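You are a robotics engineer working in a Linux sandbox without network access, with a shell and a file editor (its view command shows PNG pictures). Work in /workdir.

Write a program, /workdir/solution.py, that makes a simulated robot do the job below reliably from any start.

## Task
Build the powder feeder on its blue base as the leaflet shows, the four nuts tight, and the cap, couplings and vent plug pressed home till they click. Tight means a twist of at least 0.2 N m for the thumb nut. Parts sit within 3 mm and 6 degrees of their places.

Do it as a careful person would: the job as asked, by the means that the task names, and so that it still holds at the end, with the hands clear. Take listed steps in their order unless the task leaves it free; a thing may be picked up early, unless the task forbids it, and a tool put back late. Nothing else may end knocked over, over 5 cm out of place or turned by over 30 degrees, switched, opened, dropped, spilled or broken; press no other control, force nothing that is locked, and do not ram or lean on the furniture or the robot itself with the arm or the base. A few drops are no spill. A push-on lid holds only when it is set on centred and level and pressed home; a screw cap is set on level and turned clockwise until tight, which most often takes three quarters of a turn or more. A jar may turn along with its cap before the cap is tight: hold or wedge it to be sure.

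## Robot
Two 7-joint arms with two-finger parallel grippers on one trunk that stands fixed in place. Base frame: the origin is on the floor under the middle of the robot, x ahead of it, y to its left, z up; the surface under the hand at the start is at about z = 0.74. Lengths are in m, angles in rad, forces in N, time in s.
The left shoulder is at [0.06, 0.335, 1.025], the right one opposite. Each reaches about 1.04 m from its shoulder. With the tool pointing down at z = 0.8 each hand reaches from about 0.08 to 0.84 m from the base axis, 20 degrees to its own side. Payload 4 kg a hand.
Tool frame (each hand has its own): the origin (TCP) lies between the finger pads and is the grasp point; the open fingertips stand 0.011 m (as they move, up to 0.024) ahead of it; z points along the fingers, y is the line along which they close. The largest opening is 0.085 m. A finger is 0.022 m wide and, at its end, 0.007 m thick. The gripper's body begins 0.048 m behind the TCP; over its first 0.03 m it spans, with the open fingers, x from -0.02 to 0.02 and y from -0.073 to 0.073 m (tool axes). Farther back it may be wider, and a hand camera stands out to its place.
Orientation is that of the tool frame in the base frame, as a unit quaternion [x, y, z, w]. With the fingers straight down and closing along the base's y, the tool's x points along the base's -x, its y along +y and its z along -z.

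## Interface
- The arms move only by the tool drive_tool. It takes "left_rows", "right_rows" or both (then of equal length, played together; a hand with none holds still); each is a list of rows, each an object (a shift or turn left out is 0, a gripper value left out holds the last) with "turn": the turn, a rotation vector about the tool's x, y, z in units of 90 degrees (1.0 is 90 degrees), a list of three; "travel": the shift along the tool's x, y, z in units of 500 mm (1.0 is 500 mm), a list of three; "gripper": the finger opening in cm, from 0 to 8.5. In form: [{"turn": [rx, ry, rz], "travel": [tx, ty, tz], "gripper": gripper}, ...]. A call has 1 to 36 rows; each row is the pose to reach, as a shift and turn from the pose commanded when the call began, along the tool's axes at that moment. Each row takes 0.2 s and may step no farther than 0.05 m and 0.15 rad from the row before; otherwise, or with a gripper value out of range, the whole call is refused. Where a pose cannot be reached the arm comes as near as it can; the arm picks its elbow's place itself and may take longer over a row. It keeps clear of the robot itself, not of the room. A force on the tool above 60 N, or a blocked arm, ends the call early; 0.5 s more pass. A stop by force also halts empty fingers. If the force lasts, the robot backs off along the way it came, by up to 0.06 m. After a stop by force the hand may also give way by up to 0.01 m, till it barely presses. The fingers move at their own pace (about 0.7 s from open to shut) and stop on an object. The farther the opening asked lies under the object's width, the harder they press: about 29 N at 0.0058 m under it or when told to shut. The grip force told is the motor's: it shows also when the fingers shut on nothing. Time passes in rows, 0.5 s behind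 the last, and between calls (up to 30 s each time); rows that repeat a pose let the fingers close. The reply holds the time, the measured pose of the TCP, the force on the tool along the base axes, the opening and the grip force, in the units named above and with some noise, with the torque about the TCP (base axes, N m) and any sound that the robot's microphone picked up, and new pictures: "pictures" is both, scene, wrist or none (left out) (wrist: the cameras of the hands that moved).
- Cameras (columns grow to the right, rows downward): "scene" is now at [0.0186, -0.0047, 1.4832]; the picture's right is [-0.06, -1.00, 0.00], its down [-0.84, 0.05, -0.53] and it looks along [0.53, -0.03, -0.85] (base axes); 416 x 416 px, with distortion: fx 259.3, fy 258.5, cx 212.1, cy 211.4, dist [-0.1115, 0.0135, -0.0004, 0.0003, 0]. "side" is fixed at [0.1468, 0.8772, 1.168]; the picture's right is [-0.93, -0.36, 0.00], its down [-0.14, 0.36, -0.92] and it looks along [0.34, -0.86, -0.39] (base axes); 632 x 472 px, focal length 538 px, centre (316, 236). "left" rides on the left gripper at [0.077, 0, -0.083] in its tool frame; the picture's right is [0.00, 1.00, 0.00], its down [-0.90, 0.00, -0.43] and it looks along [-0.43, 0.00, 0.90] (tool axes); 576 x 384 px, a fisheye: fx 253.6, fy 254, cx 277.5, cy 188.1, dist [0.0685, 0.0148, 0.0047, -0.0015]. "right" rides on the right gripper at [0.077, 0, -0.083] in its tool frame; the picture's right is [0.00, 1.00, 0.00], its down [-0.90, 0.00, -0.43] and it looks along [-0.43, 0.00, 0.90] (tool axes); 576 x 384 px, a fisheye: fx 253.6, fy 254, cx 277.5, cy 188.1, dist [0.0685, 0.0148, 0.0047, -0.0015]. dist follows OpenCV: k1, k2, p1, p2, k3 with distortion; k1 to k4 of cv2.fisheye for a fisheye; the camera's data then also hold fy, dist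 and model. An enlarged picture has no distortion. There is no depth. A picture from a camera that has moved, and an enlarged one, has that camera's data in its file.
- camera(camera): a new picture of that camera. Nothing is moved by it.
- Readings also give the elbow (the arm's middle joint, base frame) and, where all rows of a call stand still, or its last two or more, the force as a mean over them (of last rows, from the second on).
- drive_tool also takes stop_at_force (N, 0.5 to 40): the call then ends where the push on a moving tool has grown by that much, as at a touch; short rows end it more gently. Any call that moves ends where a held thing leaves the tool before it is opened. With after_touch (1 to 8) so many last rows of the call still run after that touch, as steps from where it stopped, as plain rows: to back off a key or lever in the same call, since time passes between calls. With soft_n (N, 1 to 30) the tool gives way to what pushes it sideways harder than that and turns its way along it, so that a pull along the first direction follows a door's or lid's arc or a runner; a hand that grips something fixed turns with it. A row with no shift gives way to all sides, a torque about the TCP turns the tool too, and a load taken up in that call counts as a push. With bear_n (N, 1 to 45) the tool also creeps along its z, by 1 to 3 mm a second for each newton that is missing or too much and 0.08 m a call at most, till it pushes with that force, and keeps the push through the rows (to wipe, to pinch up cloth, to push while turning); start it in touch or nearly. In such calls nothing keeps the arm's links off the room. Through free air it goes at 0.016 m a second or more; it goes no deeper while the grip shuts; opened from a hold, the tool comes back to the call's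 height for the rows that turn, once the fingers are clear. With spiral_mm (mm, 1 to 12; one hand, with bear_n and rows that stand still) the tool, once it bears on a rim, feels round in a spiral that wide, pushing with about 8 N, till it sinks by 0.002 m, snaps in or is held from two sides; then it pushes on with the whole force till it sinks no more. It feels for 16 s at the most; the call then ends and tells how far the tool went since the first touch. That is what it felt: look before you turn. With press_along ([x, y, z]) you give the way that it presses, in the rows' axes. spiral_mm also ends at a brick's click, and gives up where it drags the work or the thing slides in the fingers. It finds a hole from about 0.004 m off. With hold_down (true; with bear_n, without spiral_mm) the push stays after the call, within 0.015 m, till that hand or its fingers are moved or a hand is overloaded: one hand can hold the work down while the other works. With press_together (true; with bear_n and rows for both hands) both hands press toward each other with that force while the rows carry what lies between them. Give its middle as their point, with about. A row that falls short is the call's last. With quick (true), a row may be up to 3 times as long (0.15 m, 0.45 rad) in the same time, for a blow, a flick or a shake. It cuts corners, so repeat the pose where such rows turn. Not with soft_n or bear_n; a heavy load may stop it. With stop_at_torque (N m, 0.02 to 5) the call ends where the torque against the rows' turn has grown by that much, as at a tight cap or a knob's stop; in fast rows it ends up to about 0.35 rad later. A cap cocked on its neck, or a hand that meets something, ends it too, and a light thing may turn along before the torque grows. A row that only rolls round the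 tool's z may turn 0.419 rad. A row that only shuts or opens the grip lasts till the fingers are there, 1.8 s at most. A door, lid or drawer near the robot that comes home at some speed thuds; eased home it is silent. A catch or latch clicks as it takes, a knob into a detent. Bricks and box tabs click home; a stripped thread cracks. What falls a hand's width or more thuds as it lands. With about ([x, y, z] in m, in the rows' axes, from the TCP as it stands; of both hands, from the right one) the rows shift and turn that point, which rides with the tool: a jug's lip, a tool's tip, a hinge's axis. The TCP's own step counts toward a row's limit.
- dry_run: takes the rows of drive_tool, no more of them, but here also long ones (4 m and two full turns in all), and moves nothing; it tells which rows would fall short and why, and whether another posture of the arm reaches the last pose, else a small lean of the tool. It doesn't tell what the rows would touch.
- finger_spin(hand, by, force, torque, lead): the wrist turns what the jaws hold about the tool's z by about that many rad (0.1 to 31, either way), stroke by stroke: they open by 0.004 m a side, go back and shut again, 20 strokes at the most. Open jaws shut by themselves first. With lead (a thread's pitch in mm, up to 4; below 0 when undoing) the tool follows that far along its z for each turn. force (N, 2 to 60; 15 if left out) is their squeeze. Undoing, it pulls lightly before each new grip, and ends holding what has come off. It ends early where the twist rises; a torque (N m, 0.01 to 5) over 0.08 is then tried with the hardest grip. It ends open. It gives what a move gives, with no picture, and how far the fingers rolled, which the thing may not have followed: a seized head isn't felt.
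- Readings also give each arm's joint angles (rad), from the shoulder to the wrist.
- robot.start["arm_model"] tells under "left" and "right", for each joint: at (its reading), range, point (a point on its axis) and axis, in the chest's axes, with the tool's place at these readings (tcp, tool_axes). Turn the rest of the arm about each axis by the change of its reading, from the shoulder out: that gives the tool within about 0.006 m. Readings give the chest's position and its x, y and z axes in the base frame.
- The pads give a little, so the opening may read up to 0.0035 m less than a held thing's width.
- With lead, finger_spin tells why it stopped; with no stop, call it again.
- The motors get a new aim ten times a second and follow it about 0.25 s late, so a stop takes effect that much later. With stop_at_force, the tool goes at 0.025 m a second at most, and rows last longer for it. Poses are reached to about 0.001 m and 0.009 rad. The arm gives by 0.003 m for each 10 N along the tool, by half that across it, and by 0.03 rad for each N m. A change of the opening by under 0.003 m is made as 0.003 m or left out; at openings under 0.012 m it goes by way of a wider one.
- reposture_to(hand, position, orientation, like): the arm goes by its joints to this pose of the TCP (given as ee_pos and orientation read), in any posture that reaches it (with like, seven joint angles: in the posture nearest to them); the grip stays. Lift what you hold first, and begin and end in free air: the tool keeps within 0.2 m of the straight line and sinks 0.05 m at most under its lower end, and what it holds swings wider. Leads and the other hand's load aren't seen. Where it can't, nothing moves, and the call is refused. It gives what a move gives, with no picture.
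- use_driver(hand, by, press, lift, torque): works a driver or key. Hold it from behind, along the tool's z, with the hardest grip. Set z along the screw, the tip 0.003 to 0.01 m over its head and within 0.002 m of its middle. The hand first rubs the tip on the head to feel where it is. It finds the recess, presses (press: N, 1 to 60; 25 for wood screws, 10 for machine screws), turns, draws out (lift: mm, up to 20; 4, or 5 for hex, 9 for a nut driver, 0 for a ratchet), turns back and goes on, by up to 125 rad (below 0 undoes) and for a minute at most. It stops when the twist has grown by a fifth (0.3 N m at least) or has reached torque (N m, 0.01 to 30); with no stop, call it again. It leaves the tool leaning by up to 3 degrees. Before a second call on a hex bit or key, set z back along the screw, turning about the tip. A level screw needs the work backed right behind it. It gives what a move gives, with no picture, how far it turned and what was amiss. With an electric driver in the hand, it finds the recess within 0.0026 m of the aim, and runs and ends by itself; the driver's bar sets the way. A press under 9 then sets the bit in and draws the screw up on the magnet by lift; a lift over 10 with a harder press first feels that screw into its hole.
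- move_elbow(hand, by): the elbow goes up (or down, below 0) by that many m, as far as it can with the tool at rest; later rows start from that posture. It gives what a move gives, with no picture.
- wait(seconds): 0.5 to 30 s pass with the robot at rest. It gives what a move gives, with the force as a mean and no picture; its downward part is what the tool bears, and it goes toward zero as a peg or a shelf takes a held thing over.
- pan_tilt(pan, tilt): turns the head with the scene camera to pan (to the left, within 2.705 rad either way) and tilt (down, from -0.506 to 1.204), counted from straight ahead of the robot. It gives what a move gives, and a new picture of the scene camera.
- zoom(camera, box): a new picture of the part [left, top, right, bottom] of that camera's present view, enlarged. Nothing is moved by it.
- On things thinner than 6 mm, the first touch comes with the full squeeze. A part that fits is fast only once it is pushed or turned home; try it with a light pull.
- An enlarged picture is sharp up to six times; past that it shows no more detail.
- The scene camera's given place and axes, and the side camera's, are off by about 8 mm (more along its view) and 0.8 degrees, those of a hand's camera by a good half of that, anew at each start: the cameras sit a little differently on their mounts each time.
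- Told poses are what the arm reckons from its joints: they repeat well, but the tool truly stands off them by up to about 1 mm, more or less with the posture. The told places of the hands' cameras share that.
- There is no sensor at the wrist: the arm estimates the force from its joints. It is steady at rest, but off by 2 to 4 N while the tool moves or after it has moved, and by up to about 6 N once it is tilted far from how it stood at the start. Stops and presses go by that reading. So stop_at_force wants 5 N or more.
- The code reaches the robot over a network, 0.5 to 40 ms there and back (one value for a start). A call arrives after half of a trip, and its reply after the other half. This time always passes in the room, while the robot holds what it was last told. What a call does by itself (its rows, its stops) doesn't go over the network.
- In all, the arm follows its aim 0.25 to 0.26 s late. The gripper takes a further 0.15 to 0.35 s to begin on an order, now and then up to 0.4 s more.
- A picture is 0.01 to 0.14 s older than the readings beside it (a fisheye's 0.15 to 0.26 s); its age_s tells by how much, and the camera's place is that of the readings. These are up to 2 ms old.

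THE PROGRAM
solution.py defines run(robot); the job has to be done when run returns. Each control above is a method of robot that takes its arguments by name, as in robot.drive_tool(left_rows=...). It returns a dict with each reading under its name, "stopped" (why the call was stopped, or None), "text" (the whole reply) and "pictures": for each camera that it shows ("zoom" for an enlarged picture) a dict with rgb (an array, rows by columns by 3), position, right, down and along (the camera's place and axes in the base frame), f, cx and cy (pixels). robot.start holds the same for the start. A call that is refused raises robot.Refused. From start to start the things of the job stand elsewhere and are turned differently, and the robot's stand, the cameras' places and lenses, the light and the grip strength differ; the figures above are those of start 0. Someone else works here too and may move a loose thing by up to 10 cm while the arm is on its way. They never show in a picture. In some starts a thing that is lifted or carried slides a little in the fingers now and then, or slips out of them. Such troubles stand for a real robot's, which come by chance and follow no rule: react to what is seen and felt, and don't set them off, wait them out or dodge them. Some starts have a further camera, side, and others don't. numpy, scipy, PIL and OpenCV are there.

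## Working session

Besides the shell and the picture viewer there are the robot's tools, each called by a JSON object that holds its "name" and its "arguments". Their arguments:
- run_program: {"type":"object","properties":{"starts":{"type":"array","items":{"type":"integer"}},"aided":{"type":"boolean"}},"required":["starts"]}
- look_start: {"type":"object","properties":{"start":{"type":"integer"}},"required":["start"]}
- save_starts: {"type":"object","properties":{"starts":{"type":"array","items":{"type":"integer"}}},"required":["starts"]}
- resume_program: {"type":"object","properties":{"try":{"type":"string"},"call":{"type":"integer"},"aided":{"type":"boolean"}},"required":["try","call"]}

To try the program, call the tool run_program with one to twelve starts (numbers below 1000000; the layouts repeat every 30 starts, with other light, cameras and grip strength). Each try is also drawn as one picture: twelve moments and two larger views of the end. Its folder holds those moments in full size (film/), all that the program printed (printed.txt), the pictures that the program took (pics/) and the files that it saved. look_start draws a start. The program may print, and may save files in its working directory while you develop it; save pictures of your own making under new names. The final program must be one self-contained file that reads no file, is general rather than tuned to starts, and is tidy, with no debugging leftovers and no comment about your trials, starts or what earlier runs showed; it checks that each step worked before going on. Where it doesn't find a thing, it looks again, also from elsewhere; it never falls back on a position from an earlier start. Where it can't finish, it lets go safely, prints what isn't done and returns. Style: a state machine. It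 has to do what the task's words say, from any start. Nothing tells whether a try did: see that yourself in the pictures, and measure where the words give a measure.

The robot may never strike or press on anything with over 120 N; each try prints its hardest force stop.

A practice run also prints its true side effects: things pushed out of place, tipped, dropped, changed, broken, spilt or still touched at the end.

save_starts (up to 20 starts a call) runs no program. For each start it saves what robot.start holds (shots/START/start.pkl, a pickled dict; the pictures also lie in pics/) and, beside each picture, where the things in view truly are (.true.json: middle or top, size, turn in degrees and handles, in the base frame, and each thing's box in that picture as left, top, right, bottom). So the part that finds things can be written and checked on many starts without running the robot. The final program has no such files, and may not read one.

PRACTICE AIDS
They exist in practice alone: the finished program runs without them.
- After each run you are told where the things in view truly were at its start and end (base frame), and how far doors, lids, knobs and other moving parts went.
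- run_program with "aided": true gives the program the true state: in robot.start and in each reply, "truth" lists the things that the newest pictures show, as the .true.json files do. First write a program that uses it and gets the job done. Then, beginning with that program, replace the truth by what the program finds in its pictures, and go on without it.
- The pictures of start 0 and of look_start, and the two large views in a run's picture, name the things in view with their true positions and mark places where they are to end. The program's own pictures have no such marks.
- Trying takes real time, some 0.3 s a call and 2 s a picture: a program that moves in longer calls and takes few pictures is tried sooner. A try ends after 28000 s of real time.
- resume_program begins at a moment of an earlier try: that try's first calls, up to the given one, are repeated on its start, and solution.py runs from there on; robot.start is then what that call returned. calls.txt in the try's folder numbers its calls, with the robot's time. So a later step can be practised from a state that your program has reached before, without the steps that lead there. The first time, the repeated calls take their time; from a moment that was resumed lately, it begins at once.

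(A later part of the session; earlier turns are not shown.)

```bash
cd /workdir; sed -n 520,660p src/60_job.py; cat src/40_arm.py
```

```text
        if arm.pose[2, 3] > start[2, 3] - 15:
            arm.reposture(end)
            self.check_load()

    def sink(self, goal, heights):
        """Lowers the hand gently through heights above a pose; gives how far above it the hand ends."""
        for height in heights:
            if not self.arm.creep(raised(goal, height)):
                break
        self.check_load()
        return self.arm.pose[2, 3] - goal[2, 3]

    def note_load(self, held):
        """Records the pose of the part in the hand."""
        self.hop = replace(self.hop, hold=replace(self.hop.hold, held=held))
        self.hop.arm.load = self.hop.thing.kind.model, held

    def check_load(self):
        """Notices a part that has slipped out, and opens the fingers before they shut on something else."""
        hop = self.hop
        if not self.holding() or hop.arm.opening > max(hop.hold.width - 5, 1):
            return
        arm, thing, over_seat = hop.arm, hop.thing, self.near_seat()
        thing.pose = arm.pose @ arm.load[1]
        thing.pose = hop.seat.pose if over_seat else raised(thing.pose, TABLE_Z - thing.heights[0])
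        self.fell_on_seat = over_seat and hop.seat.finish in (Finish.SET, Finish.CLICK)
        thing.held, thing.lost, arm.load = False, not self.fell_on_seat, None
        arm.set_opening(hop.hold.width + 3)
        raise Setback(f"the {thing.kind.name} slipped out of the fingers")

    def let_go(self, pose):
        arm, thing = self.arm, self.hop.thing
        arm.set_opening(self.planner(thing).opening_for(arm.pose, self.hop.hold.width))
        thing.pose, thing.held, arm.load, self.regrip = pose, False, None, False

    # Measuring

    def visit(self, spot):
        """Four views that cover the table around a spot."""
        lookout = self.planner().lookout(spot)
        if lookout is None:
            return []
        self.arm, pose = lookout
        self.go(self.arm, pose, None if self.arm.load else WIDEST)
        return [view for dx, dy in itertools.product((-107, 107), (-100, 100))
                for view in self.arm.look((spot[0] + dx, spot[1] + dy, TABLE_Z), 140)]

    def look_at(self, thing, point):
        """A view of a whole thing and, of a large one, a closer view around a point."""
        radius = thing.kind.model.radius
        return self.arm.look(thing.middle, radius + 10) + (self.arm.look(point, 34) if radius > 45 else [])

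    def fit(self, thing, views, grid, yaws=(0,)):
        lean = 0.0 if thing.pose[2, 2] > 0.99999 else 0.04
        return refit(thing.kind.model, thing.pose, views, grid, (2, 2, 2, lean, lean, thing.yaw_play),
                     self.world.shapes(thing), [Z * yaw for yaw in yaws])

    def confirm(self, thing, point):
        """Takes a thing's pose from the earlier views and new ones; False if they do not agree."""
        model, others = thing.kind.model, self.world.shapes(thing)
        sight, views = unit(point - self.views[0].eye), self.look_at(thing, point)
        if sum(len(Outline(view, model, thing.pose, others)) for view in views) < FEWEST_POINTS:
            return False
        axes = views[-1].pose[:3, :3]
        for reach in (4, 30):
            pose = self.fit(thing, self.views + views, lattice(reach, 0.6, [sight]))
            fit = support(model, pose, views, others)
            if fit < LIKELY:
                nudged = refit(model, pose, views, lattice(1.6, 0.4, axes.T[:2]), (1, 1, 0, 0, 0, 0), others, axes=axes)
                if (nudged_fit := support(model, nudged, views, others)) > fit + 0.1:
                    pose, fit = nudged, nudged_fit
            if fit > SEEN:
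                self.world.found(thing, pose)
                self.views += views
                return True
        return False

    def stands_on_other_end(self, thing):
        """Turns the pose of a standing thing upside down if the views bear that out better."""
        model, others = thing.kind.model, self.world.shapes(thing)
        if 180 not in thing.kind.leans or abs(thing.pose[2, 2]) < 0.9:
            return False
        flipped = replace(thing, pose=thing.pose @ frame(model.middle) @ turn_y(math.pi) @ frame(-model.middle))
        pose = self.fit(flipped, self.views, lattice(7, 0.6, [thing.sight]))
        if evidence(model, pose, self.views, others) < 1.08 * evidence(model, thing.pose, self.views, others):
            return False
        thing.pose = pose
        return True

    def measure_load(self):
        """Finds the part's pose in the hand; gives how far it has slid."""
        arm, kind, hold = self.arm, self.hop.thing.kind, self.hop.hold
        model, others = kind.model, self.world.shapes()
        views = arm.look(apply(arm.pose @ hold.held, model.middle), model.radius + 10, past_load=False)
        tool, spin = views[0].tool, 0.02 * bool(kind.turns)
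        axes, pivot = tool[:3, :3], apply(tool, Z * (fingertip(hold.width) - BITE))
        pose = polish(model, tool @ hold.held, views, (0.3, 0.3, 0.1, 0.002, 0.02, spin), others, axes=axes)
        grid = lattice((8, 9), 0.8, (unit(np.cross(axes[:, 1], Z)), Z)) - 7 * Z
        angles = np.arange(-20, 20.1, min(100 / model.radius, 4))[:, None] * DEG
        for axis in (axes[:, 1], pose[:3, 2])[:1 + bool(kind.turns)]:
            slid = refit(model, pose, views, grid, (1, 0.3, 1, 0.002, 0.05, spin), others, angles * axis, axes, pivot)
            pose = slid if evidence(model, slid, views, others) > 1.2 * evidence(model, pose, views, others) else pose
        least = SEEN + (-0.06 if kind.paint == "clear" else 0.04)
        if self.hop.seat.finish is not Finish.PARK and support(model, pose, views, others) < least:
            self.regrip = True
            raise Setback(f"the {kind.name} does not sit well in the hand")
        self.note_load(inverse(tool) @ pose)
        return apart(hold.held, self.hop.hold.held)

    def measure_nut(self):
        """How high the nut stands over the cover."""
        nut, cover, seat = self.hop.thing, self.world.cover, self.hop.seat
        views, others = self.look_at(cover, place(seat.pose) + 10 * Z), self.world.shapes(cover)
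        pose = refit(COVER, cover.pose, views, lattice(6, 0.75), (1, 1, 0, 0, 0, 0.03), others,
                     np.arange(-4, 4.1, 1)[:, None] * DEG * Z)
        if support(COVER, pose, views, others) < SEEN:
            raise Setback("the cover is not seen well")
        self.world.found(cover, pose)
        views, others = views[-1:], self.world.shapes(nut)
        pose = refit(NUT, seat.pose, views, Z * np.arange(-4, 17, 0.5)[:, None], (0.3, 0.3, 1, 0, 0, 0), others)
        if support(NUT, pose, views, others) < SEEN - 0.06:
            if not nut.fitted:
                self.world.lose(nut)
            raise Setback("the nut is not seen on its stud")
        height = pose[2, 3] - seat.pose[2, 3]
        nut.pose = raised(seat.pose, height)
        return height


def run(robot):
    Job(robot).run()


# ---------------------------------------------------------------------------
# Arms
# ---------------------------------------------------------------------------

DOWN = frame(axes=np.diag([-1.0, 1.0, -1.0]))
UPPER_ARM, FOREARM, ARM_RADIUS = 420.8, 314.5, 50.0
NEAREST, FARTHEST = 265.0, 731.0
ROW_SHIFT, ROW_TURN, ROWS_PER_CALL = 36.0, 0.13, 34
TOUCH = 10.0
SWIVEL, LAST_ROLL = 15 * DEG, 3.0


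def pointing_down(position, yaw=0.0, tilt=0.0):
    """A tool pose with the camera toward the yaw; a tilt above 0 lifts the camera's side."""
    return level(position, yaw + math.pi) @ DOWN @ turn_y(tilt)


def straightened(pose, share=1.0):
    """A tool pose with that share of its lean taken out."""
    lean = rotvec(swing(pose[:3, 2], -Z))
    return frame(place(pose), (turn(share * lean) @ pose)[:3, :3])


def between(start, end, step=ROW_SHIFT, extra_roll=0.0):
    """Poses from start (left out) to end: the tool's axis swings the short way while it rolls."""
    lean = rotvec(swing(start[:3, 2], end[:3, 2]))
    roll = heading(inverse(turn(lean) @ frame(axes=start[:3, :3])) @ end) + extra_roll
    travel = place(end) - place(start)
    count = max(1, math.ceil(np.linalg.norm(travel) / step),
                math.ceil(math.hypot(np.linalg.norm(lean), roll) / ROW_TURN))
    return [frame(place(start) + t * travel, (turn(t * lean) @ start @ turn_z(t * roll))[:3, :3])
            for t in np.arange(1, count + 1) / count]


def stepped(start, path, step):
    """A path with poses filled in, so that no shift is longer than a step."""
    return [pose for a, b in zip([start, *path], path) for pose in between(a, b, step)]


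class Arm:
    """One arm with its hand and camera."""

    def __init__(self, robot, side):
        self.robot, self.side = robot, side
        self.outward = 1 if side == "left" else -1
        chest = frame(1000 * np.array(robot.start["chest position"]), np.array(robot.start["chest axes"]).T)
        self.shoulder = apply(chest, 1000 * np.array(robot.start["arm_model"][side]["point"][1]))
        self.parked = pointing_down((420, self.outward * 600, 1030), self.outward * 30 * DEG)
        self.mount, self.mount_support, self.wood = TOLD_MOUNT, 0.0, None
        self.load, self.clicked = None, False
        self.note(robot.start)
        self.aim = self.pose
        self.lens = View(robot.start["pictures"][side])
        self.camera_offset = place(self.lens.tool) - place(self.pose)

    def note(self, reply):
        def reading(name):
            return np.array(reply[f"{self.side}_{name}"], float)

        self.pose = frame(1000 * reading("ee_pos"), Rotation.from_quat(reading("orientation")).as_matrix())
        self.opening = 1000 * float(reading("grip_width"))
        self.elbow, self.joints = 1000 * reading("elbow"), reading("joint angles")
        self.clicked |= any(sound in str(reply.get("heard")) for sound in ("snap", "click"))
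        self.stopped, self.still = reply["stopped"], False

    # What the arm can do

    def to_wrist(self, pose):
        return pose[..., :3, 3] - WRIST_BEHIND * pose[..., :3, 2] - self.shoulder

    def swivel(self):
        """How far the elbow is swung outward from its highest place."""
        ahead = unit(self.to_wrist(self.pose))
        left, upper = unit(np.cross(Z, ahead)), self.elbow - self.shoulder
        return math.atan2(self.outward * left @ upper, np.cross(ahead, left) @ upper)

    def to_elbow(self, to_wrist, swivel):
        distance = np.linalg.norm(to_wrist, axis=-1, keepdims=True)
        ahead = to_wrist / distance
        along = np.clip((UPPER_ARM ** 2 - FOREARM ** 2 + distance ** 2) / (2 * distance), 0, UPPER_ARM - 0.01)
        left = unit(np.cross(Z, ahead))
        up = np.cos(swivel) * np.cross(ahead, left) + np.sin(swivel) * self.outward * left
        return along * ahead + np.sqrt(UPPER_ARM ** 2 - along ** 2) * up

    def sweep(self, pose):
        """Points along the arm at a tool pose, for every place that the robot may pick for the elbow."""
        to_wrist = self.to_wrist(pose)
        elbows = self.to_elbow(to_wrist, np.arange(-96, 97, 12)[:, None] * DEG)
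        return self.shoulder + np.vstack([*np.linspace(elbows / 2, elbows, 6), *np.linspace(elbows, to_wrist, 10)])

    def usual_joints(self, pose):
        """The joint angles, one row for each joint, that reach tool poses with the elbow in its usual place."""
        to_wrist = self.to_wrist(pose)
        elbow = self.to_elbow(to_wrist, SWIVEL)
        links = [Z, unit(elbow), unit(to_wrist - elbow), pose[..., :3, 2]]
        hinges = [Y, *(unit(np.cross(a, b)) for a, b in zip(links, links[1:])), -pose[..., :3, 1]]
        rolls = [self.outward * np.arctan2(dot(np.cross(a, b), link), dot(a, b))
                 for a, b, link in zip(hinges, hinges[1:], links)]
        bends = [np.arccos(np.clip(dot(a, b), -1, 1)) for a, b in zip(links, links[1:])]
        return np.array([-rolls[0], bends[0], rolls[1], bends[1], rolls[2], bends[2], rolls[3]])

    @property
    def twisted(self):
        """Whether the arm has drifted far from its usual posture."""
        return (abs(self.swivel() - SWIVEL) > 35 * DEG or self.joints[1] < 0
                or abs(self.joints[0] - self.usual_joints(self.pose)[0]) > 1.4)

    def farthest_roll(self, path):
        """How far the hand's roll gets from the middle of its range on a path from here."""
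        rolls = np.unwrap([self.joints[6], *self.usual_joints(np.array([self.pose, *path]))[6]])
        return np.abs(rolls[2:]).max()

    def strain(self, pose):
        """0 for easy tool poses, rising to 1 where the arm's range ends."""
        to_wrist = self.to_wrist(pose)
        distance = np.linalg.norm(to_wrist, axis=-1)
        twist, bend, roll = np.abs(self.usual_joints(pose)[4:])
        return np.max([0 * distance, 1 + (distance - FARTHEST) / 70, 1 + (NEAREST - distance) / 120,
                       (280 - np.linalg.norm(to_wrist[..., :2], axis=-1)) / 150,
                       (350 - np.linalg.norm((to_wrist + 2 * Y * self.shoulder)[..., :2], axis=-1)) / 150,
                       (-self.outward * to_wrist[..., 1] - 480) / 200,
                       (twist - 1.2) / 0.9, (bend - 1.55) / 0.42, (0.85 - bend) / 0.5,
                       (roll - 1.6) / 1.1], axis=0)

    def effort(self, pose):
        """The cost of tool poses; infinite for those out of range."""
        strain = self.strain(pose)
        return np.where(strain <= 1, 4 * strain ** 3 + 0.03 * self.usual_joints(pose)[6] ** 2, np.inf)

    def within_reach(self, pose):
        to_wrist = self.to_wrist(pose)
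        distance = np.linalg.norm(to_wrist)
        return frame(to_wrist * (np.clip(distance, NEAREST, FARTHEST + 1) / distance - 1)) @ pose

    # Motion

    def miss(self, pose):
        return apart(self.pose, pose)

    def drive(self, path, opening=None, **options):
        """Runs along poses that lie one row apart. True unless a call was stopped."""
        while path:
            origin = self.pose
            if self.miss(self.aim) < 2.5:
                lag = inverse(self.pose) @ self.aim
                origin = self.pose @ frame(place(lag) / 2) @ turn(rotvec(lag) / 2)
            rows = []
            for pose in path[:ROWS_PER_CALL]:
                change = inverse(origin) @ pose
                rotation = rotvec(change)
                if np.linalg.norm(rotation) > 2.9:
                    break
                rows.append({"travel": (place(change) / 500).tolist(), "turn": (rotation / (90 * DEG)).tolist()})
            if opening is not None:
                rows[0]["gripper"] = min(opening, WIDEST) / 10
            self.aim, path = path[len(rows) - 1], path[len(rows):]
            self.note(self.robot.drive_tool(**{f"{self.side}_rows": rows}, **options))
            if self.stopped or path and self.miss(self.aim) > 15:
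                self.aim = self.pose
                return False
            if path:
                path = between(self.pose, path[0]) + path[1:]
        return True

    def move(self, pose, step=ROW_SHIFT, **options):
        return self.drive(between(self.pose, self.within_reach(pose), step), **options)

    def creep(self, pose):
        """Moves gently; False where the hand met something on the way."""
        return self.move(pose, 3.0, stop_at_force=TOUCH)

    def stay(self, rows, **options):
        self.note(self.robot.drive_tool(**{f"{self.side}_rows": rows}, **options))

    def set_opening(self, opening):
        self.stay([{"gripper": min(opening, WIDEST) / 10}])

    def press(self, force, seconds=2.4, **options):
        """Bears straight down with a force."""
        self.stay([{"travel": [0, 0, 0]}] * round(seconds / 0.2), bear_n=force,
                  press_along=(-self.pose[2, :3]).tolist(), **options)
        self.aim = self.pose

    def spin(self, angle, **options):
        """Turns what the fingers hold, stroke by stroke; gives how far they rolled."""
        reply = self.robot.finger_spin(hand=self.side, by=float(angle), **options)
        self.note(reply)
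        self.aim = self.pose
        return float(reply.get("fingers rolled", 0.0))

    def reposture(self, pose):
        """Swings by the joints to a pose, in the usual posture. False if the robot refuses that."""
        like = np.clip(self.usual_joints(pose), -LAST_ROLL, LAST_ROLL).tolist()
        try:
            self.note(self.robot.reposture_to(hand=self.side, position=(place(pose) / 1000).tolist(), like=like,
                                              orientation=Rotation.from_matrix(pose[:3, :3]).as_quat().tolist()))
        except self.robot.Refused:
            return False
        self.aim = self.pose
        return True

    # Sight

    def look(self, point, radius, past_load=True):
        """A list with an enlarged picture of a ball around a point; empty if the camera does not face it."""
        if not self.still:
            self.note(self.robot.wait(seconds=0.5))
            self.still = True
        local = apply(inverse(self.pose @ self.mount), point)
        middle = self.lens.image_of(local)
        if local[2] < 20 or not self.lens.contains(middle, -20):
            return []
        half = np.clip(self.lens.focal[0] * math.atan2(radius, np.linalg.norm(local)), 44, 150)
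        middle = np.clip(middle, half, self.lens.size - half)
        box = np.concatenate([middle - half, middle + half]).round().astype(int).tolist()
        picture = dict(self.robot.zoom(camera=self.side, box=box)["pictures"]["zoom"])
        self.camera_offset += 0.3 * (place(View(picture).tool) - place(self.pose) - self.camera_offset)
        picture["position"] = np.array(picture["position"]) - self.camera_offset / 1000
        riders = [(gripper(self.opening), np.eye(4)), *([self.load] if self.load and past_load else [])]
        return [View(picture, self.mount, riders, self.wood)]

    def calibrate(self):
        """Finds how the camera sits on the hand from pictures of the finger pads, and keeps the best fit."""
        shots = []
        for opening in (50, 28, WIDEST):
            self.set_opening(opening)
            view, = self.look(apply(self.pose, Z * (fingertip(opening) - 20)), opening / 2 + 22)
            view.riders = []
            view.set_mount(TOLD_MOUNT)
            shots.append((view, Model([PadEdges(self.opening)])))
        view, pads = shots[0]
        grid = lattice(10, 1, (X, Y, Z))
        found = grid[scan(pads, [view.tool], [view], grid, 1.2).argmax()]
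        mount = frame(-found @ view.tool[:3, :3]) @ TOLD_MOUNT
        spread, total = np.array([5, 5, 5, 0.015, 0.015, 0.015]), np.zeros(6)
        for reach in (2, 1.5, 1, 0.7, 0.5, 0.4, 0.3):
            rows, offsets, weights = [], [], []
            for view, pads in shots:
                view.set_mount(mount)
                outline = Outline(view, pads, view.tool)
                pixels = max(reach * outline.scale, 1.5)
                offset, weight = outline.offsets(pixels)
                axes = np.kron(np.eye(2), view.tool[:3, :3]) * spread
                rows.append(-outline.slopes(view.eye) @ axes / pixels)
                offsets.append(offset / pixels)
                weights.append(weight)
            change = robust_step(np.vstack(rows), np.concatenate(offsets), np.concatenate(weights), total)
            total += change
            mount = moved(mount, change * spread)
        fit = min(support(pads, view.tool, [view]) for view, pads in shots)
        if fit > self.mount_support:
            self.mount, self.mount_support = mount, fit
```

```bash
cd /workdir; cat src/30_vision.py
```

```text
# ---------------------------------------------------------------------------
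# Pictures and model fitting
# ---------------------------------------------------------------------------

TOLD_MOUNT = frame((77.0, 0.0, -83.0), [[0, -1, 0], [1, 0, 0], [0, 0, 1]]) @ turn(-X * 25.5 * DEG)
EDGE_BINS = 8

# Each paint's tint against that of the table, and how far it may stray.
PAINTS = {
    "wood": ((0.0, 0.0, -0.1), (0.08, 0.11, 0.6)),
    "blue": ((-0.55, 0.8, -0.45), (0.35, 0.33, 1.0)),
    "green": ((-0.9, -0.15, -0.15), (0.45, 0.3, 1.0)),
    "red": ((0.7, 0.1, -0.7), (0.4, 0.3, 1.0)),
    "orange": ((0.35, -0.4, -0.3), (0.2, 0.35, 1.0)),
    "yellow": ((-0.02, -0.75, 0.0), (0.17, 0.45, 0.8)),
    "brass": ((0.04, -0.5, -0.2), (0.2, 0.36, 1.1)),
    "white": ((-0.17, 0.28, 0.25), (0.14, 0.19, 0.6)),
    "metal": ((-0.19, 0.32, 0.0), (0.14, 0.18, 1.0)),
    "slate": ((-0.22, 0.38, -0.7), (0.15, 0.2, 0.6)),
    "black": ((-0.12, 0.24, -1.2), (0.2, 0.28, 0.7)),
    "clear": ((-0.11, 0.17, 0.0), (0.11, 0.15, 0.5)),
}
SHINY = ("brass", "metal", "white", "clear")


def sample(image, uv):
    """Bilinear values of an image at pixel positions of any shape."""
    flat = uv.reshape(-1, 2).astype(np.float32) - 0.5
    padded = np.zeros((-(-len(flat) // 512) * 512, 2), np.float32)
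    padded[:len(flat)] = flat
    values = cv2.remap(image, padded.reshape(-1, 512, 2), None, cv2.INTER_LINEAR,
                       borderMode=cv2.BORDER_CONSTANT)
    return values.reshape(len(padded), -1)[:len(flat)].reshape(uv.shape[:-1] + image.shape[2:])


def likeness(tints, paint, lying=False):
    """How much tints look like a paint, from 0 to 1. A lying clear tube shows both its walls, and so looks grey."""
    if lying and paint == "clear":
        return np.maximum(likeness(tints, "clear"), likeness(tints, "metal"))
    middle, spread = np.array(PAINTS[paint], np.float32)
    alike = 1 / (1 + (((tints[..., :3] - middle) / spread) ** 2).sum(-1) ** 3)
    return np.maximum(alike, tints[..., 3]) if paint in SHINY else alike


class View:
    """A picture, its camera's pose, and the things that rode with the camera."""

    def __init__(self, picture, mount=TOLD_MOUNT, riders=(), wood=None):
        self.rgb = np.ascontiguousarray(picture["rgb"])
        self.focal = np.array([picture["f"], picture.get("fy", picture["f"])])
        self.centre = np.array([picture["cx"], picture["cy"]])
        self.size = np.array(self.rgb.shape[1::-1])
        self.lens = picture["dist"] if picture.get("model") == "fisheye" else None
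        axes = np.array([picture["right"], picture["down"], picture["along"]]).T
        told = frame(1000 * np.array(picture["position"]), Rotation.from_matrix(axes).as_matrix())
        self.tool = told @ inverse(TOLD_MOUNT)
        self.riders = [(model, self.tool @ pose) for model, pose in riders]
        self.wood = wood
        self.set_mount(mount)

    def set_mount(self, mount):
        self.pose = self.tool @ mount
        self.back, self.eye = inverse(self.pose), place(self.pose)

    def image_of(self, local):
        """Pixels of points given in the camera's frame."""
        if self.lens is None:
            return self.centre + self.focal * local[..., :2] / np.maximum(local[..., 2:], 1e-3)
        radius = np.linalg.norm(local[..., :2], axis=-1, keepdims=True) + 1e-9
        angle = np.arctan2(radius, local[..., 2:])
        bent = angle * (1 + sum(k * angle ** (2 * i + 2) for i, k in enumerate(self.lens)))
        return self.centre + self.focal * local[..., :2] / radius * bent

    def project(self, points):
        return self.image_of(apply(self.back, points))

    def rays(self, uv):
        local = (np.asarray(uv, float) - self.centre) / self.focal
        return np.concatenate([local, np.ones_like(local[..., :1])], -1) @ self.pose[:3, :3].T

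    def on_level(self, uv, z):
        rays = self.rays(uv)
        return self.eye + rays * (z - self.eye[2]) / rays[..., 2:]

    def contains(self, uv, margin=3):
        return np.all((uv > margin) & (uv < self.size - margin), axis=-1)

    def scale(self, point):
        """Pixels per mm at a point."""
        return self.focal[0] / max(apply(self.back, point)[2], 1.0)

    def shows(self, points, others=()):
        """Which points lie in the picture with nothing known before them."""
        seen = self.contains(self.project(points))
        seen[seen] = ~hidden(self.eye, points[seen], [*others, *self.riders])
        return seen

    def tints(self):
        """At a third of the size: logs of red over green, blue over green and green; and glare."""
        small = cv2.resize(self.rgb, tuple(self.size // 3), interpolation=cv2.INTER_AREA)
        red, green, blue = np.moveaxis(np.log(small + np.float32(8)), 2, 0)
        return np.dstack([red - green, blue - green, green, small[..., :2].min(2) > 238])

    def tint_at(self, points):
        """The tints that the picture has at these points, against that of the table."""
        return sample(self.tints, np.clip(self.project(points), 2, self.size - 2) / 3) - self.wood

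    @functools.lru_cache(maxsize=6)
    def gradients(self):
        """Gradients along u and v of brightness and colour, in 1/32 of the picture's grain."""
        log = np.log(self.rgb.astype(np.float32) + 30)
        red, green, blue = np.moveaxis(log, 2, 0)
        along_u, along_v = [], []
        for plane, blur in (((red + green + blue) / 3, 0.9), ((red - blue) / 2, 1.2),
                            (green - (red + blue) / 2, 1.2)):
            plane = cv2.GaussianBlur(plane, (0, 0), blur)
            du, dv = cv2.Scharr(plane, -1, 1, 0), cv2.Scharr(plane, -1, 0, 1)
            grain = max(0.75 * (np.median(np.abs(du[::5, ::5])) + np.median(np.abs(dv[::5, ::5]))), 0.038)
            along_u.append((32 / grain * du).astype(np.int16))
            along_v.append((32 / grain * dv).astype(np.int16))
        return cv2.merge(along_u), cv2.merge(along_v)

    def ridges(self):
        """The weight of the sharp edge at each pixel and the direction across it, both in bytes."""
        gu, gv = (g.astype(np.float32) / 32 for g in self.gradients())
        uu, vv, uv = (np.einsum("ijk,ijk->ij", a, b) for a, b in ((gu, gu), (gv, gv), (gu, gv)))
        angle = 0.5 * np.arctan2(2 * uv, uu - vv)
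        strength = np.sqrt((uu + vv + np.hypot(uu - vv, 2 * uv)) / 2)
        v, u = np.nonzero(strength > 1.5)
        at, across = np.stack([u, v], 1) + 0.5, np.stack([np.cos(angle[v, u]), np.sin(angle[v, u])], 1)
        weight = np.zeros(strength.shape, np.uint8)
        if len(at):
            near, far = ([sample(strength, at + side * gap * across) for side in (-1, 1)] for gap in (1, 3))
            here = strength[v, u]
            weight[v, u] = 255 * (here >= np.maximum(*near)) * edge_weight(here - np.minimum(*far))
        return weight, (angle % math.pi * 255.9 / math.pi).astype(np.uint8)

    @functools.lru_cache(maxsize=6)
    def edge_maps(self, blur):
        return edge_maps(*self.ridges, blur)


def edge_maps(weight, angle, blur):
    """For each edge direction, how close each pixel is to a sharp edge of that direction."""
    disc = cv2.getStructuringElement(cv2.MORPH_ELLIPSE, (2 * blur + 1,) * 2)
    width = 256 // EDGE_BINS
    along = [np.abs((angle - np.uint8(k * width)).view(np.int8).astype(np.int16)) < 0.85 * width
             for k in range(EDGE_BINS)]
    return np.array([cv2.GaussianBlur(cv2.dilate(weight * mask, disc), (0, 0), 0.6 * blur) for mask in along])


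def edge_bins(along):
    """Which edge map serves for edges that run in these directions."""
    return np.round(np.arctan2(-along[..., 0], along[..., 1]) * EDGE_BINS / math.pi).astype(int) % EDGE_BINS


def edge_weight(strength):
    """0 for grain, near 1 for a plain edge."""
    excess = np.maximum(strength - 1.5, 0)
    return excess / (excess + 2.5)


class Outline:
    """The points on a model's edges that a view shows, with the edges' normals in the picture."""

    def __init__(self, view, model, pose, others=(), spacing=5.0):
        self.view = view
        self.scale = view.scale(apply(pose, model.middle))
        local, tangents, numbers = model.edges(apply(inverse(pose), view.eye), spacing / self.scale)
        points = apply(pose, local)
        uv = view.project(points)
        keep = np.flatnonzero(view.shows(points, [(model, pose), *others]))
        along = view.project(points[keep] + 0.1 * tangents[keep] @ pose[:3, :3].T) - uv[keep]
        clear = np.linalg.norm(along, axis=1) > 0.012 * self.scale
        keep, along = keep[clear], unit(along[clear])
        self.local, self.points, self.uv, self.numbers = local[keep], points[keep], uv[keep], numbers[keep]
        self.along, self.normals = along, along[:, ::-1] * [1, -1]

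    def __len__(self):
        return len(self.uv)

    def offsets(self, reach):
        """Offset in pixels from each point to the likeliest edge within reach, and its weight."""
        steps = np.arange(-math.ceil(reach) - 3, math.ceil(reach) + 3.1, 0.5)
        uv = (self.uv[:, None, None] + steps[None, :, None, None] * self.normals[:, None, None]
              + np.array([-2.0, 0, 2.0])[None, None, :, None] * self.along[:, None, None])
        gu, gv = (sample(g, uv).mean(2) / 32 for g in self.view.gradients())
        profile = np.linalg.norm(gu * self.normals[:, None, :1] + gv * self.normals[:, None, 1:], axis=2)
        mid, before, after = profile[:, 6:-6], profile[:, 5:-7], profile[:, 7:-5]
        sharp = edge_weight(mid - np.minimum(profile[:, :-12], profile[:, 12:]))
        sharp *= (mid >= before) & (mid > after)
        where = steps[6:-6] + 0.25 * (after - before) / np.maximum(2 * mid - before - after, 1e-6)
        best = np.argmax(sharp * np.exp(-2 * (steps[6:-6] / reach) ** 2), axis=1)
        rows = np.arange(len(best))
        weight = sharp[rows, best]
        return np.where(weight > 0, where[rows, best], 0), weight

    def matches(self):
        """How well each point lies on an edge of the picture, from 0 to 1."""
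        if len(self) < 8:
            return np.zeros(len(self))
        reach = max(1.2, 0.25 * self.scale)
        offsets, weights = self.offsets(2 * reach)
        return np.minimum(2 * weights, 1) * np.exp(-0.5 * (offsets / reach) ** 2)

    def runs_along(self, other):
        """Which points lie on edges of another outline."""
        if not len(self) or not len(other):
            return np.zeros(len(self), bool)
        gaps, nearest = KDTree(other.uv).query(self.uv, k=[1, 2, 3])
        nearest = np.minimum(nearest, len(other) - 1)
        normals = other.normals[nearest]
        return np.any((gaps < 5 + 1.5 * self.scale) & (np.abs(dot(normals, self.normals[:, None])) > 0.97)
                      & (np.abs(dot(normals, other.uv[nearest] - self.uv[:, None])) < 1.5 * self.scale), axis=1)

    def slopes(self, origin):
        """Pixels along the normals for a shift of the points and for a turn about the origin."""
        moved = np.stack([self.view.project(self.points + 0.01 * axis) - self.uv for axis in (X, Y, Z)], 1)
        by_shift = np.einsum("nij,nj->ni", moved, self.normals) / 0.01
        return np.hstack([by_shift, np.cross(self.points - origin, by_shift)])


def moved(pose, six):
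    """A pose shifted and turned about its own origin, along the axes of the base frame."""
    return frame(place(pose) + six[:3], turn(six[3:])[:3, :3] @ pose[:3, :3])


def scan(model, poses, views, grid, step, others=()):
    """Edge score of each pose (rows) moved by each shift of the grid (columns); longer outlines count more."""
    scores, counts = np.zeros((len(poses), len(grid))), np.zeros(len(poses))
    for k, pose in enumerate(poses):
        for view in views:
            outline = Outline(view, model, pose, others, spacing=max(4.0, view.scale(place(pose)) * step))
            if len(outline) < 8:
                continue
            maps = view.edge_maps(int(np.clip(round(0.6 * step * outline.scale), 1, 12)))
            thin = slice(None, None, len(outline) // 250 + 1)
            bins = edge_bins(outline.along[thin])
            points, shifts = apply(view.back, outline.points[thin]), grid @ view.back[:3, :3].T
            for first in range(0, len(grid), 500):
                pixels = view.image_of(points + shifts[first:first + 500, None])
                u, v = np.moveaxis(np.clip(pixels, 0, view.size - 1).astype(int), 2, 0)
                scores[k, first:first + 500] += maps[bins, v, u].mean(1) * len(outline) ** 0.5
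            counts[k] += len(outline) ** 0.5
    return scores / (255 * counts.max(initial=1))


def lattice(reach, step, axes=(X, Y)):
    """Shifts on a grid along the axes, as far as reach (one number, or one for each axis)."""
    reach = np.broadcast_to(reach, len(axes))
    ticks = [np.arange(-(r // step), r // step + 1) * step for r in reach]
    return np.array(list(itertools.product(*ticks))) @ np.array(axes)


def polish(model, pose, views, spread, others=(), reaches=(1.2, 0.7, 0.4, 0.3), axes=None):
    """Fits a pose to the edges of the views.

    spread holds how far the pose may be off along and about each of the axes, 0 where it is known.
    """
    basis = np.kron(np.eye(2), np.eye(3) if axes is None else axes) * np.asarray(spread, float)
    total = np.zeros(6)
    for reach in reaches:
        rows, offsets, weights = [], [], []
        for view in views:
            outline = Outline(view, model, pose, others)
            if len(outline):
                pixels = max(reach * outline.scale, 1.5)
                offset, weight = outline.offsets(pixels)
                rows.append(outline.slopes(place(pose)) @ basis / pixels)
                offsets.append(offset / pixels)
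                weights.append(weight)
        if not rows:
            break
        change = robust_step(np.vstack(rows), np.concatenate(offsets), np.concatenate(weights), total)
        total += change
        pose = moved(pose, basis @ change)
    return pose


def robust_step(rows, offsets, weights, total):
    """Least squares that shrugs off wrong matches; total + result is held toward zero."""
    change = np.zeros(rows.shape[1])
    for width in (0.6, 0.45, 0.3, 0.25):
        w = weights / (1 + ((offsets - rows @ change) / width) ** 2) ** 2
        normal = rows.T @ (rows * w[:, None]) + np.eye(len(change))
        change = np.linalg.solve(normal, rows.T @ (w * offsets) - total)
    return change


def support(model, pose, views, others=()):
    """The share of a thing's outlines that lies on edges of the pictures."""
    return mean_of([Outline(view, model, pose, others).matches() for view in views])


def evidence(model, pose, views, others=()):
    """The support, weighted so that of two poses the one that explains more edges wins."""
    matches = [Outline(view, model, pose, others).matches() for view in views]
    return mean_of(matches) * sum(map(len, matches)) ** 0.5


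def mean_of(arrays):
    return sum(float(array.sum()) for array in arrays) / max(sum(len(array) for array in arrays), 1)


def refit(model, pose, views, grid, spread, others=(), turns=((0, 0, 0),), axes=None, pivot=None):
    """Tries the shifts of a grid and the turns about a pivot on a pose, and polishes the best outcome."""
    pivot = frame(apply(pose, model.middle) if pivot is None else pivot)
    poses = [pivot @ turn(vector) @ inverse(pivot) @ pose for vector in turns]
    scores = scan(model, poses, views, grid, 0.7, others) - 0.002 * np.linalg.norm(grid, axis=1)
    best, nudge = np.unravel_index(scores.argmax(), scores.shape)
    return polish(model, frame(grid[nudge]) @ poses[best], views, spread, others, axes=axes)


def wood_tint(views):
    """The tint of the table top in one camera's pictures."""
    tints = np.vstack([view.tints[::4, ::4].reshape(-1, 4) for view in views])
    wooden = (np.abs(tints[:, 0] - 0.25) < 0.18) & (np.abs(tints[:, 1] + 0.42) < 0.22) & (tints[:, 3] == 0)
    return np.median(tints[wooden], axis=0)


def paint_match(model, pose, views, others=()):
    """The share of a thing's visible surface that has the right colour."""
    local, paints = model.skin
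    points, matches = apply(pose, local), [np.zeros(1)]
    for view in views:
        seen = view.shows(points, [(model, pose), *others])
        matches += [likeness(view.tint_at(points[seen & (paints == paint)]), paint, abs(pose[2, 2]) < 0.7)
                    for paint in sorted(set(paints[seen]))]
    return float(np.concatenate(matches).mean())
```

```bash
cd /workdir; cat src/20_models.py src/25_parts.py; cat dev/subsets.py dev/hooks.py
```

```text
# ---------------------------------------------------------------------------
# The feeder, its parts and the hand
# ---------------------------------------------------------------------------

TABLE_Z = 740.0
CORNERS = [(-54, -54), (54, 54), (54, -54), (-54, 54)]
STUD_TOP = 107.0


def lathe(paint, *profile, **options):
    return Model([Lathe(profile, paint, **options)])


CONNECTOR = lathe("black", (0, 70), (12.8, 70), (12.8, 106.3), (0, 106.3),
                  at=(0, 0, 15.7), axes=turn_y(90 * DEG)[:3, :3])
BASE = Model([
    Block((-72, 72), (-72, 72), (0, 30), "blue", rounding=3.0),
    Lathe([(0, 30), (52, 30), (52, 33), (50, 35), (0, 35)], "metal"),
    Lathe([(0, 35), (7, 35), (7, 43), (0, 43)], "metal"),
    Block((-4.8, 4.8), (-4.8, 4.8), (43, 61.6), "metal"),
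    Lathe([(0, 63), (3, 63), (3, 71.5), (2, 73), (0, 73)], "metal"),
    *CONNECTOR.solids,
    *[Lathe([(0, 30), (3.95, 30), (3.95, 106), (3, STUD_TOP), (0, STUD_TOP)], "metal", at=(x, y, 0))
      for x, y in CORNERS]])

RACK_TOP = 23.5
RACK = Model([Block((-55, 55), (-115, 115), (0, RACK_TOP), "slate")],
             circles=[(-32, -68, RACK_TOP, 4.3), (-32, -14, RACK_TOP, 4.3), (-32, 40, RACK_TOP, 4.3),
                      (22, 78, RACK_TOP, 12.4), (22, 14, RACK_TOP, 5.6)],
             slots=[(22, -38, RACK_TOP, 22, 16), (22, -92, RACK_TOP, 22, 16)])

LEAFLET_WIDTH, LEAFLET_LEAN = 415.0, 35 * DEG
LEAFLET = Model([Block((-3, 120), (-LEAFLET_WIDTH / 2 - 10, LEAFLET_WIDTH / 2 + 10), (-3, 307), "white")])

GLIDE_RING = lathe("white", (7.5, 0), (22, 0), (22, 9.3), (21.3, 10), (8.2, 10), (7.5, 9.3))
DISC = Model([Lathe([(0, 0), (46, 0), (46, 6), (13.5, 6), (13.5, 18.3), (12.8, 19), (0, 19)], "metal")],
             circles=[(0, 0, 6, 33), (0, 0, 6, 39)], slots=[(0, 0, 19, 10.5, 10.5)])
CAP = lathe("red", (3, 0), (9, 0), (9, 12.9), (7.5, 14.4), (0, 14.4), (0, 10), (3, 10))
CHAMBER_RING = lathe("clear", (52.6, 0), (57.5, 0), (57.5, 52), (52.6, 52), clear=True)
COVER = Model([Block((-68, 68), (-68, 68), (0, 10), "metal"),
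               Lathe([(12.4, 9.9), (20, 9.9), (20, 31.5), (19.5, 32), (13.9, 32), (12.4, 30.5)], "metal",
                     at=(0, 30, 0))],
              circles=[(x, y, 10, 4.6) for x, y in CORNERS]
              + [(x, -44, 10, r) for x in (-17, 17) for r in (4.3, 5.45, 10.8)],
              slots=[(x, -4, 10, 15.9, 21.9) for x in (-36, 36)])
NUT = lathe("brass", (4.3, 1), (5.2, 0), (10, 0), (10, 4), (13.8, 4), (13.8, 15), (4.3, 15))
FUNNEL = lathe("metal", (5.6, 0), (11, 0), (12, 1), (12, 19), (19, 19), (19, 23), (29, 42), (29, 56),
               (26.4, 56), (25.4, 55), (25.4, 46), (20.9, 46), (5.6, 17.5))
STIRRER = lathe("brass", (0, 0), (4.2, 0), (5.2, 1), (5.2, 16), (13, 28), (6, 36), (6, 72), (5, 73), (0, 73))
SIGHT_TUBE = lathe("clear", (21, 0), (25, 0), (25, 56), (21, 56), clear=True)
SIEVE = lathe("orange", (0, 0), (19.5, 0), (20.5, 1), (20.5, 10), (26, 10), (26, 19.5), (25.5, 20),
              (18, 20), (17, 19), (17, 2), (0, 2))
LID = lathe("blue", (4.3, 0), (15.5, 0), (16.5, 1), (16.5, 8), (27.8, 8), (27.8, 19.2), (27, 20),
            (5.3, 20), (4.3, 19))
VENT_PLUG = lathe("black", (0, 0), (2.7, 0), (3.9, 1.8), (3.9, 9), (9, 9), (9, 20), (6, 23), (0, 23))


def shoe(paint):
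    return Model([Block((-7.5, 7.5), (-10.5, 10.5), (0, 43), paint, rounding=0.8),
                  Block((-11, 11), (-14, 14), (41, 55), paint, rounding=1.2)])


def coupling(paint):
    return Model([Lathe([(0, 0), (2.8, 0), (3.9, 1.5), (3.9, 9), (0, 9)], "brass"),
                  Lathe([(0, 9), (8, 9), (8, 23.1), (7, 24.1), (6, 24.1), (6, 27.1), (7.45, 27.1),
                         (7.45, 30.1), (0, 30.1)], paint)])


PAD_LENGTH, PAD_WIDTH, PAD_THICKNESS, PAD_CORNER = 37.0, 22.0, 6.65, 4.5
WIDEST = 85.0
WRIST_BEHIND = 309.5


def fingertip(opening):
    """How far the fingertips stand ahead of the tool's origin."""
    return math.sqrt(57.15 ** 2 - (opening / 2 - 5.8) ** 2) - 32.8


@functools.lru_cache(maxsize=64)
def hand_model(opening):
    """The hand and wrist in the tool's frame; the first seven solids are the gripper."""
    tip, half = fingertip(opening), opening / 2

    def pair(width, inner, outer, back, front):
        return [Block((-width / 2, width / 2), sorted((side * (half + inner), side * (half + outer))),
                      (tip - back, tip - front), "black") for side in (-1, 1)]

    return Model([*pair(PAD_WIDTH, 0, PAD_THICKNESS, PAD_LENGTH, 0),
                  *pair(16, PAD_THICKNESS, 13.5, 40, 6),
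                  *pair(36, 0.5, 31, 60, 38),
                  Block((-20, 20), (-73, 73), (-95, min(tip - 54, -44)), "black"),
                  Block((63, 99), (-16, 16), (-114, -79), "black"),
                  Block((36, 70), (-8, 8), (-124, -100), "black"),
                  Block((-56, -30), (-20, 20), (-118, -78), "black"),
                  Block((30, 76), (-48, 48), (-162, -136), "white"),
                  Lathe([(0, -WRIST_BEHIND - 45), (50, -WRIST_BEHIND - 45), (50, -230), (39, -190),
                         (39, -92), (0, -92)], "white")])


@functools.lru_cache(maxsize=64)
def swept_hand(narrow, wide):
    """The room that the hand takes while its fingers move between two openings."""
    between_fingers = Block((-PAD_WIDTH / 2, PAD_WIDTH / 2), (-wide / 2, wide / 2), (-44, fingertip(narrow)), "black")
    return Model([*hand_model(wide).solids, between_fingers])


def gripper(opening):
    return Model(hand_model(round(opening, 1)).solids[:7])


class PadEdges:
    """The edges of the two pads that the hand's camera sees best."""

    clear = True

    def __init__(self, opening):
        tip, x = fingertip(opening), PAD_WIDTH / 2
        back, front = tip - PAD_LENGTH, tip - PAD_CORNER - 0.5
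        self.lines = []
        for side in (-1, 1):
            inner, outer = side * opening / 2, side * (opening / 2 + PAD_THICKNESS)
            self.lines += [((x, inner, back), (x, inner, front)), ((x, outer, back), (x, outer, front)),
                           ((x, inner, back), (x, outer, back)),
                           ((x - 1.1, inner, tip - 1.4), (x - 1.1, outer, tip - 1.4)),
                           ((-x, inner, back + 12), (-x, inner, front)),
                           ((5 - x, inner, tip), (x - 5, inner, tip))]

    def edges(self, eye, step):
        return [segment(np.array(a), np.array(b), step) for a, b in self.lines]


# ---------------------------------------------------------------------------
# How the parts rest and how they are held
# ---------------------------------------------------------------------------


@dataclass(frozen=True)
class Grip:
    """A line along which the fingers may close on a part.

    It runs through the point (0, offset, height) along the part's y axis, turned by spin; a round part turns with it.
    The fingertips stay above floor. A rough grip is only good for shifting the part on the table.
    """

    width: float
    height: float
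    floor: float
    offset: float = 0.0
    spin: float = 0.0
    rough: bool = False


def all_round(width, height, floor, offset=0.0):
    return tuple(Grip(width, height, floor, offset, spin * DEG) for spin in range(0, 360, 15))


@dataclass(frozen=True, eq=False)
class Kind:
    """A kind of thing. It fits its place in so many turns about its axis; 0 stands for any.

    leans are the angles from upright at which it can also rest; sockets are its places in the rack.
    """

    name: str
    model: Model
    paint: str
    turns: int = 0
    grips: tuple = ()
    leans: tuple = ()
    sockets: tuple = ()

    @property
    def tippy(self):
        """Whether it needs a socket to stand safely."""
        return bool(self.sockets)

    @property
    def flat(self):
        """Whether it is low and small enough to hide under another part."""
        return self.model.high[2] < 21 and self.model.radius < 35

    def rests(self):
        """Its poses on a level surface through the origin, the upright one first."""
        found = []
        for lean in (0, *self.leans):
            for spin in [grip.spin for grip in self.grips] if lean % 180 and self.turns else (0,):
                pose = turn_y(lean * DEG) @ turn_z(-spin)
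                found.append(frame(-apply(pose, self.model.middle) * [1, 1, 0]
                                   - Z * apply(pose, self.model.corners)[:, 2].min()) @ pose)
        return found


def rack_socket(x, y, depth):
    return shift(x, y, RACK_TOP - depth)


STEM_SOCKETS = tuple(rack_socket(-32, y, 9) for y in (-68, -14, 40))
COVER_GRIPS = tuple(Grip(40, 22, 12, 30, spin * DEG, rough=spin != 0) for spin in range(0, 180, 15))
SHOE_GRIPS = (Grip(28, 48.5, 43), Grip(22, 48.5, 43, spin=90 * DEG))

KINDS = {kind.name: kind for kind in [
    Kind("rack", RACK, "slate", 1),
    Kind("base", BASE, "blue", 1),
    Kind("cover", COVER, "metal", 1, COVER_GRIPS),
    Kind("disc", DISC, "metal", 4, all_round(27, 13, 7.5)),
    Kind("chamber ring", CHAMBER_RING, "clear", 0, all_round(5.4, 40, 28, offset=55.1), (90,)),
    Kind("lid", LID, "blue", 0, all_round(56, 14.5, 9.5), (90, 180)),
    Kind("sieve", SIEVE, "orange", 0, all_round(52, 15.5, 11.5), (90, 180)),
    Kind("funnel", FUNNEL, "metal", 0, all_round(58, 49, 40), (67, 180), (rack_socket(22, 78, 19),)),
    Kind("glide ring", GLIDE_RING, "white", 0, all_round(44, 5.5, 1.5), (90,)),
    Kind("sight tube", SIGHT_TUBE, "clear", 0, all_round(50, 43, 30), (90,)),
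    Kind("white shoe", shoe("white"), "white", 2, SHOE_GRIPS, (85, 180)),
    Kind("black shoe", shoe("black"), "black", 2, SHOE_GRIPS, (85, 180)),
    Kind("stirrer", STIRRER, "brass", 0, all_round(12, 66, 58), (99,), (rack_socket(22, 14, 10),)),
    Kind("green coupling", coupling("green"), "green", 0, all_round(16, 19, 11.5), (90, 180), STEM_SOCKETS),
    Kind("yellow coupling", coupling("yellow"), "yellow", 0, all_round(16, 19, 11.5), (90, 180), STEM_SOCKETS),
    Kind("nut", NUT, "brass", 0, all_round(27.6, 8.5, 3), (90, 180)),
    Kind("cap", CAP, "red", 0, all_round(18, 7.5, 2), (90, 180)),
    Kind("vent plug", VENT_PLUG, "black", 0, all_round(18, 15.5, 11), (90, 180), STEM_SOCKETS)]}
def prepare(job, start):
    if start == 41:
        job.steps = [s for s in STEPS if s.only_ready]
        survey = job.survey
        def first():
            r = survey(); job.world.base.fitted = False; job.world.cover.fitted = True; return r
        job.survey = first
        pick = job.pick
        def slow_pick():
            arm = job.arm; drive = arm.drive
            def slow(path, opening=None, **o):
                for p in stepped(arm.pose, path, 10):
                    if not drive([p], opening, pictures='wrist', **o): return False
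                return True
            arm.drive = slow
            try: return pick()
            finally: del arm.drive
        job.pick = slow_pick
# ---- development hooks
cv2.setNumThreads(1)
def desc(a, p):
    return 'd%.0f t%.0f s%.2f' % (np.linalg.norm(a.to_wrist(p)), np.sign(p[2, 0])*angle_between(p[:3, 2], -Z)/DEG, a.strain(p))
def mname(m):
    return next((k.name for k in KINDS.values() if k.model is m), 'pads')
_support = support
def support(model, pose, views, others=()):
    s = _support(model, pose, views, others); f = sys._getframe(1); who = f.f_code.co_name
    if who == 'evidence': return s
    if who in ('inspect', 'align', 'verify', 'confirm', 'measure_load', 'measure_nut', 'pick', 'check_feeder') and views:
        log(f' {who} {mname(model)} sup {s:.2f}', show(pose), f'eye {np.linalg.norm(views[0].eye-place(pose)):.0f} pts', sum(len(Outline(v, model, pose, others)) for v in views))
        ims = [draw(v, [(model, pose)], others) for v in views[-2:]]
        Spy.k += 1; cv2.imwrite(f'd_{Spy.k:04d}_{Spy.n}_{who}_{mname(model).replace(" ", "")}.jpg', np.hstack(ims)[..., ::-1], [1, 80])
    return s
Spy.k = 0
_judge = Station.judge
def judge(self, kind, pose, known):
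    r = _judge(self, kind, pose, known)
    if sys._getframe(1).f_code.co_name == 'inspect':
        log(f' inspect {kind.name} score {r.score:.2f}', show(pose), f'eye {np.linalg.norm(self.eye-place(pose)):.0f}')
        Spy.k += 1; cv2.imwrite(f'd_{Spy.k:04d}_{Spy.n}_inspect_{kind.name.replace(" ", "")}.jpg', draw(self.views[0], [(kind.model, pose)], known)[..., ::-1], [1, 80])
    return r
Station.judge = judge
_assign = World.assign
def assign(self, search, finds, least):
    _assign(self, search, finds, least)
    for t in self.things:
        for f in finds:
            if f.pose is t.pose: log(f' found {t.kind.name} {f.score:.2f}', t.middle, 'lean %.0f yaw %.0f' % (angle_between(t.pose[:3, 2], Z)/DEG, heading(t.pose)/DEG))
World.assign = assign
class DevJob(Job):
    def run(self):
        for st in State:
            if st is not State.DONE: setattr(self, st.name.lower(), self.wrap(st.name, getattr(self, st.name.lower())))
        Job.run(self)
    def wrap(self, name, f):
        def call():
            log(name, self.steps[0].part if self.steps else '', f'cpu {time.process_time():.0f}', 'swivel', *['%.0f' % (a.swivel()/DEG) for a in self.arms])
            try: return f()
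            except (Setback, self.robot.Refused) as e:
                log('!!! SETBACK', name, self.steps[0].part if self.steps else '', e); raise
        return call
    def survey(self):
        r = Job.survey(self)
        for a in self.arms: log(' mount', a.side, '%.2f' % a.mount_support, place(a.mount)-place(TOLD_MOUNT), rotvec(a.mount@inverse(TOLD_MOUNT))/DEG)
        log(' table', *self.world.extent, 'leaflet', None if self.world.leaflet is None else place(self.world.leaflet), 'missing', [t.kind.name for t in self.world.missing()])
        pickle.dump(({i: t.pose for i, t in enumerate(self.world.things)}, self.world.extent, self.world.leaflet), open('world.pkl', 'wb'))
        pickle.dump({a.side: (a.mount, a.wood, a.camera_offset) for a in self.arms}, open('mounts.pkl', 'wb'))
        return r
    def adopt(s, hop, state):
        r = Job.adopt(s, hop, state); h = s.hop; pl = s.planner(h.thing); w = h.hold.width
        rooms = pl.room_at_work(h.take, w+4), pl.room_at_work(h.put, w+4)
        log(f'>> {h.thing.kind.name} {h.arm.side[0]} {h.seat.finish.name} {"rack" if h.seat.receiver is s.world.rack else ""} c{h.cost:.1f} hc{h.hold.cost:.1f} w{w:.0f} | {desc(h.arm,h.take)} room {rooms[0]:.0f} | {desc(h.arm,h.put)} room {rooms[1]:.0f}')
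        return r
    def note_load(s, held):
        old = s.hop.hold.held; Job.note_load(s, held)
        log(' load', place(held)-place(old), rotvec(held@inverse(old))/DEG)
    def sink(s, goal, heights):
        left = Job.sink(s, goal, heights); e = inverse(goal)@s.arm.pose
        log(f' sink left {left:.1f} xy', (place(s.arm.pose)-place(goal))[:2], 'rot', rotvec(e)/DEG)
        return left
def which_start(robot):
    return int(os.getcwd().split('start')[-1])
def prepare(job, start): pass
def run(robot):
    import resource, traceback
    start = which_start(robot); log('start', start, os.getcwd())
    job = DevJob(Spy(robot)); prepare(job, start)
    try: job.run()
    except Exception:
        log(traceback.format_exc()); raise
    finally: log('END cpu %.0f rss %d' % (time.process_time(), resource.getrusage(0).ru_maxrss/1024))
```

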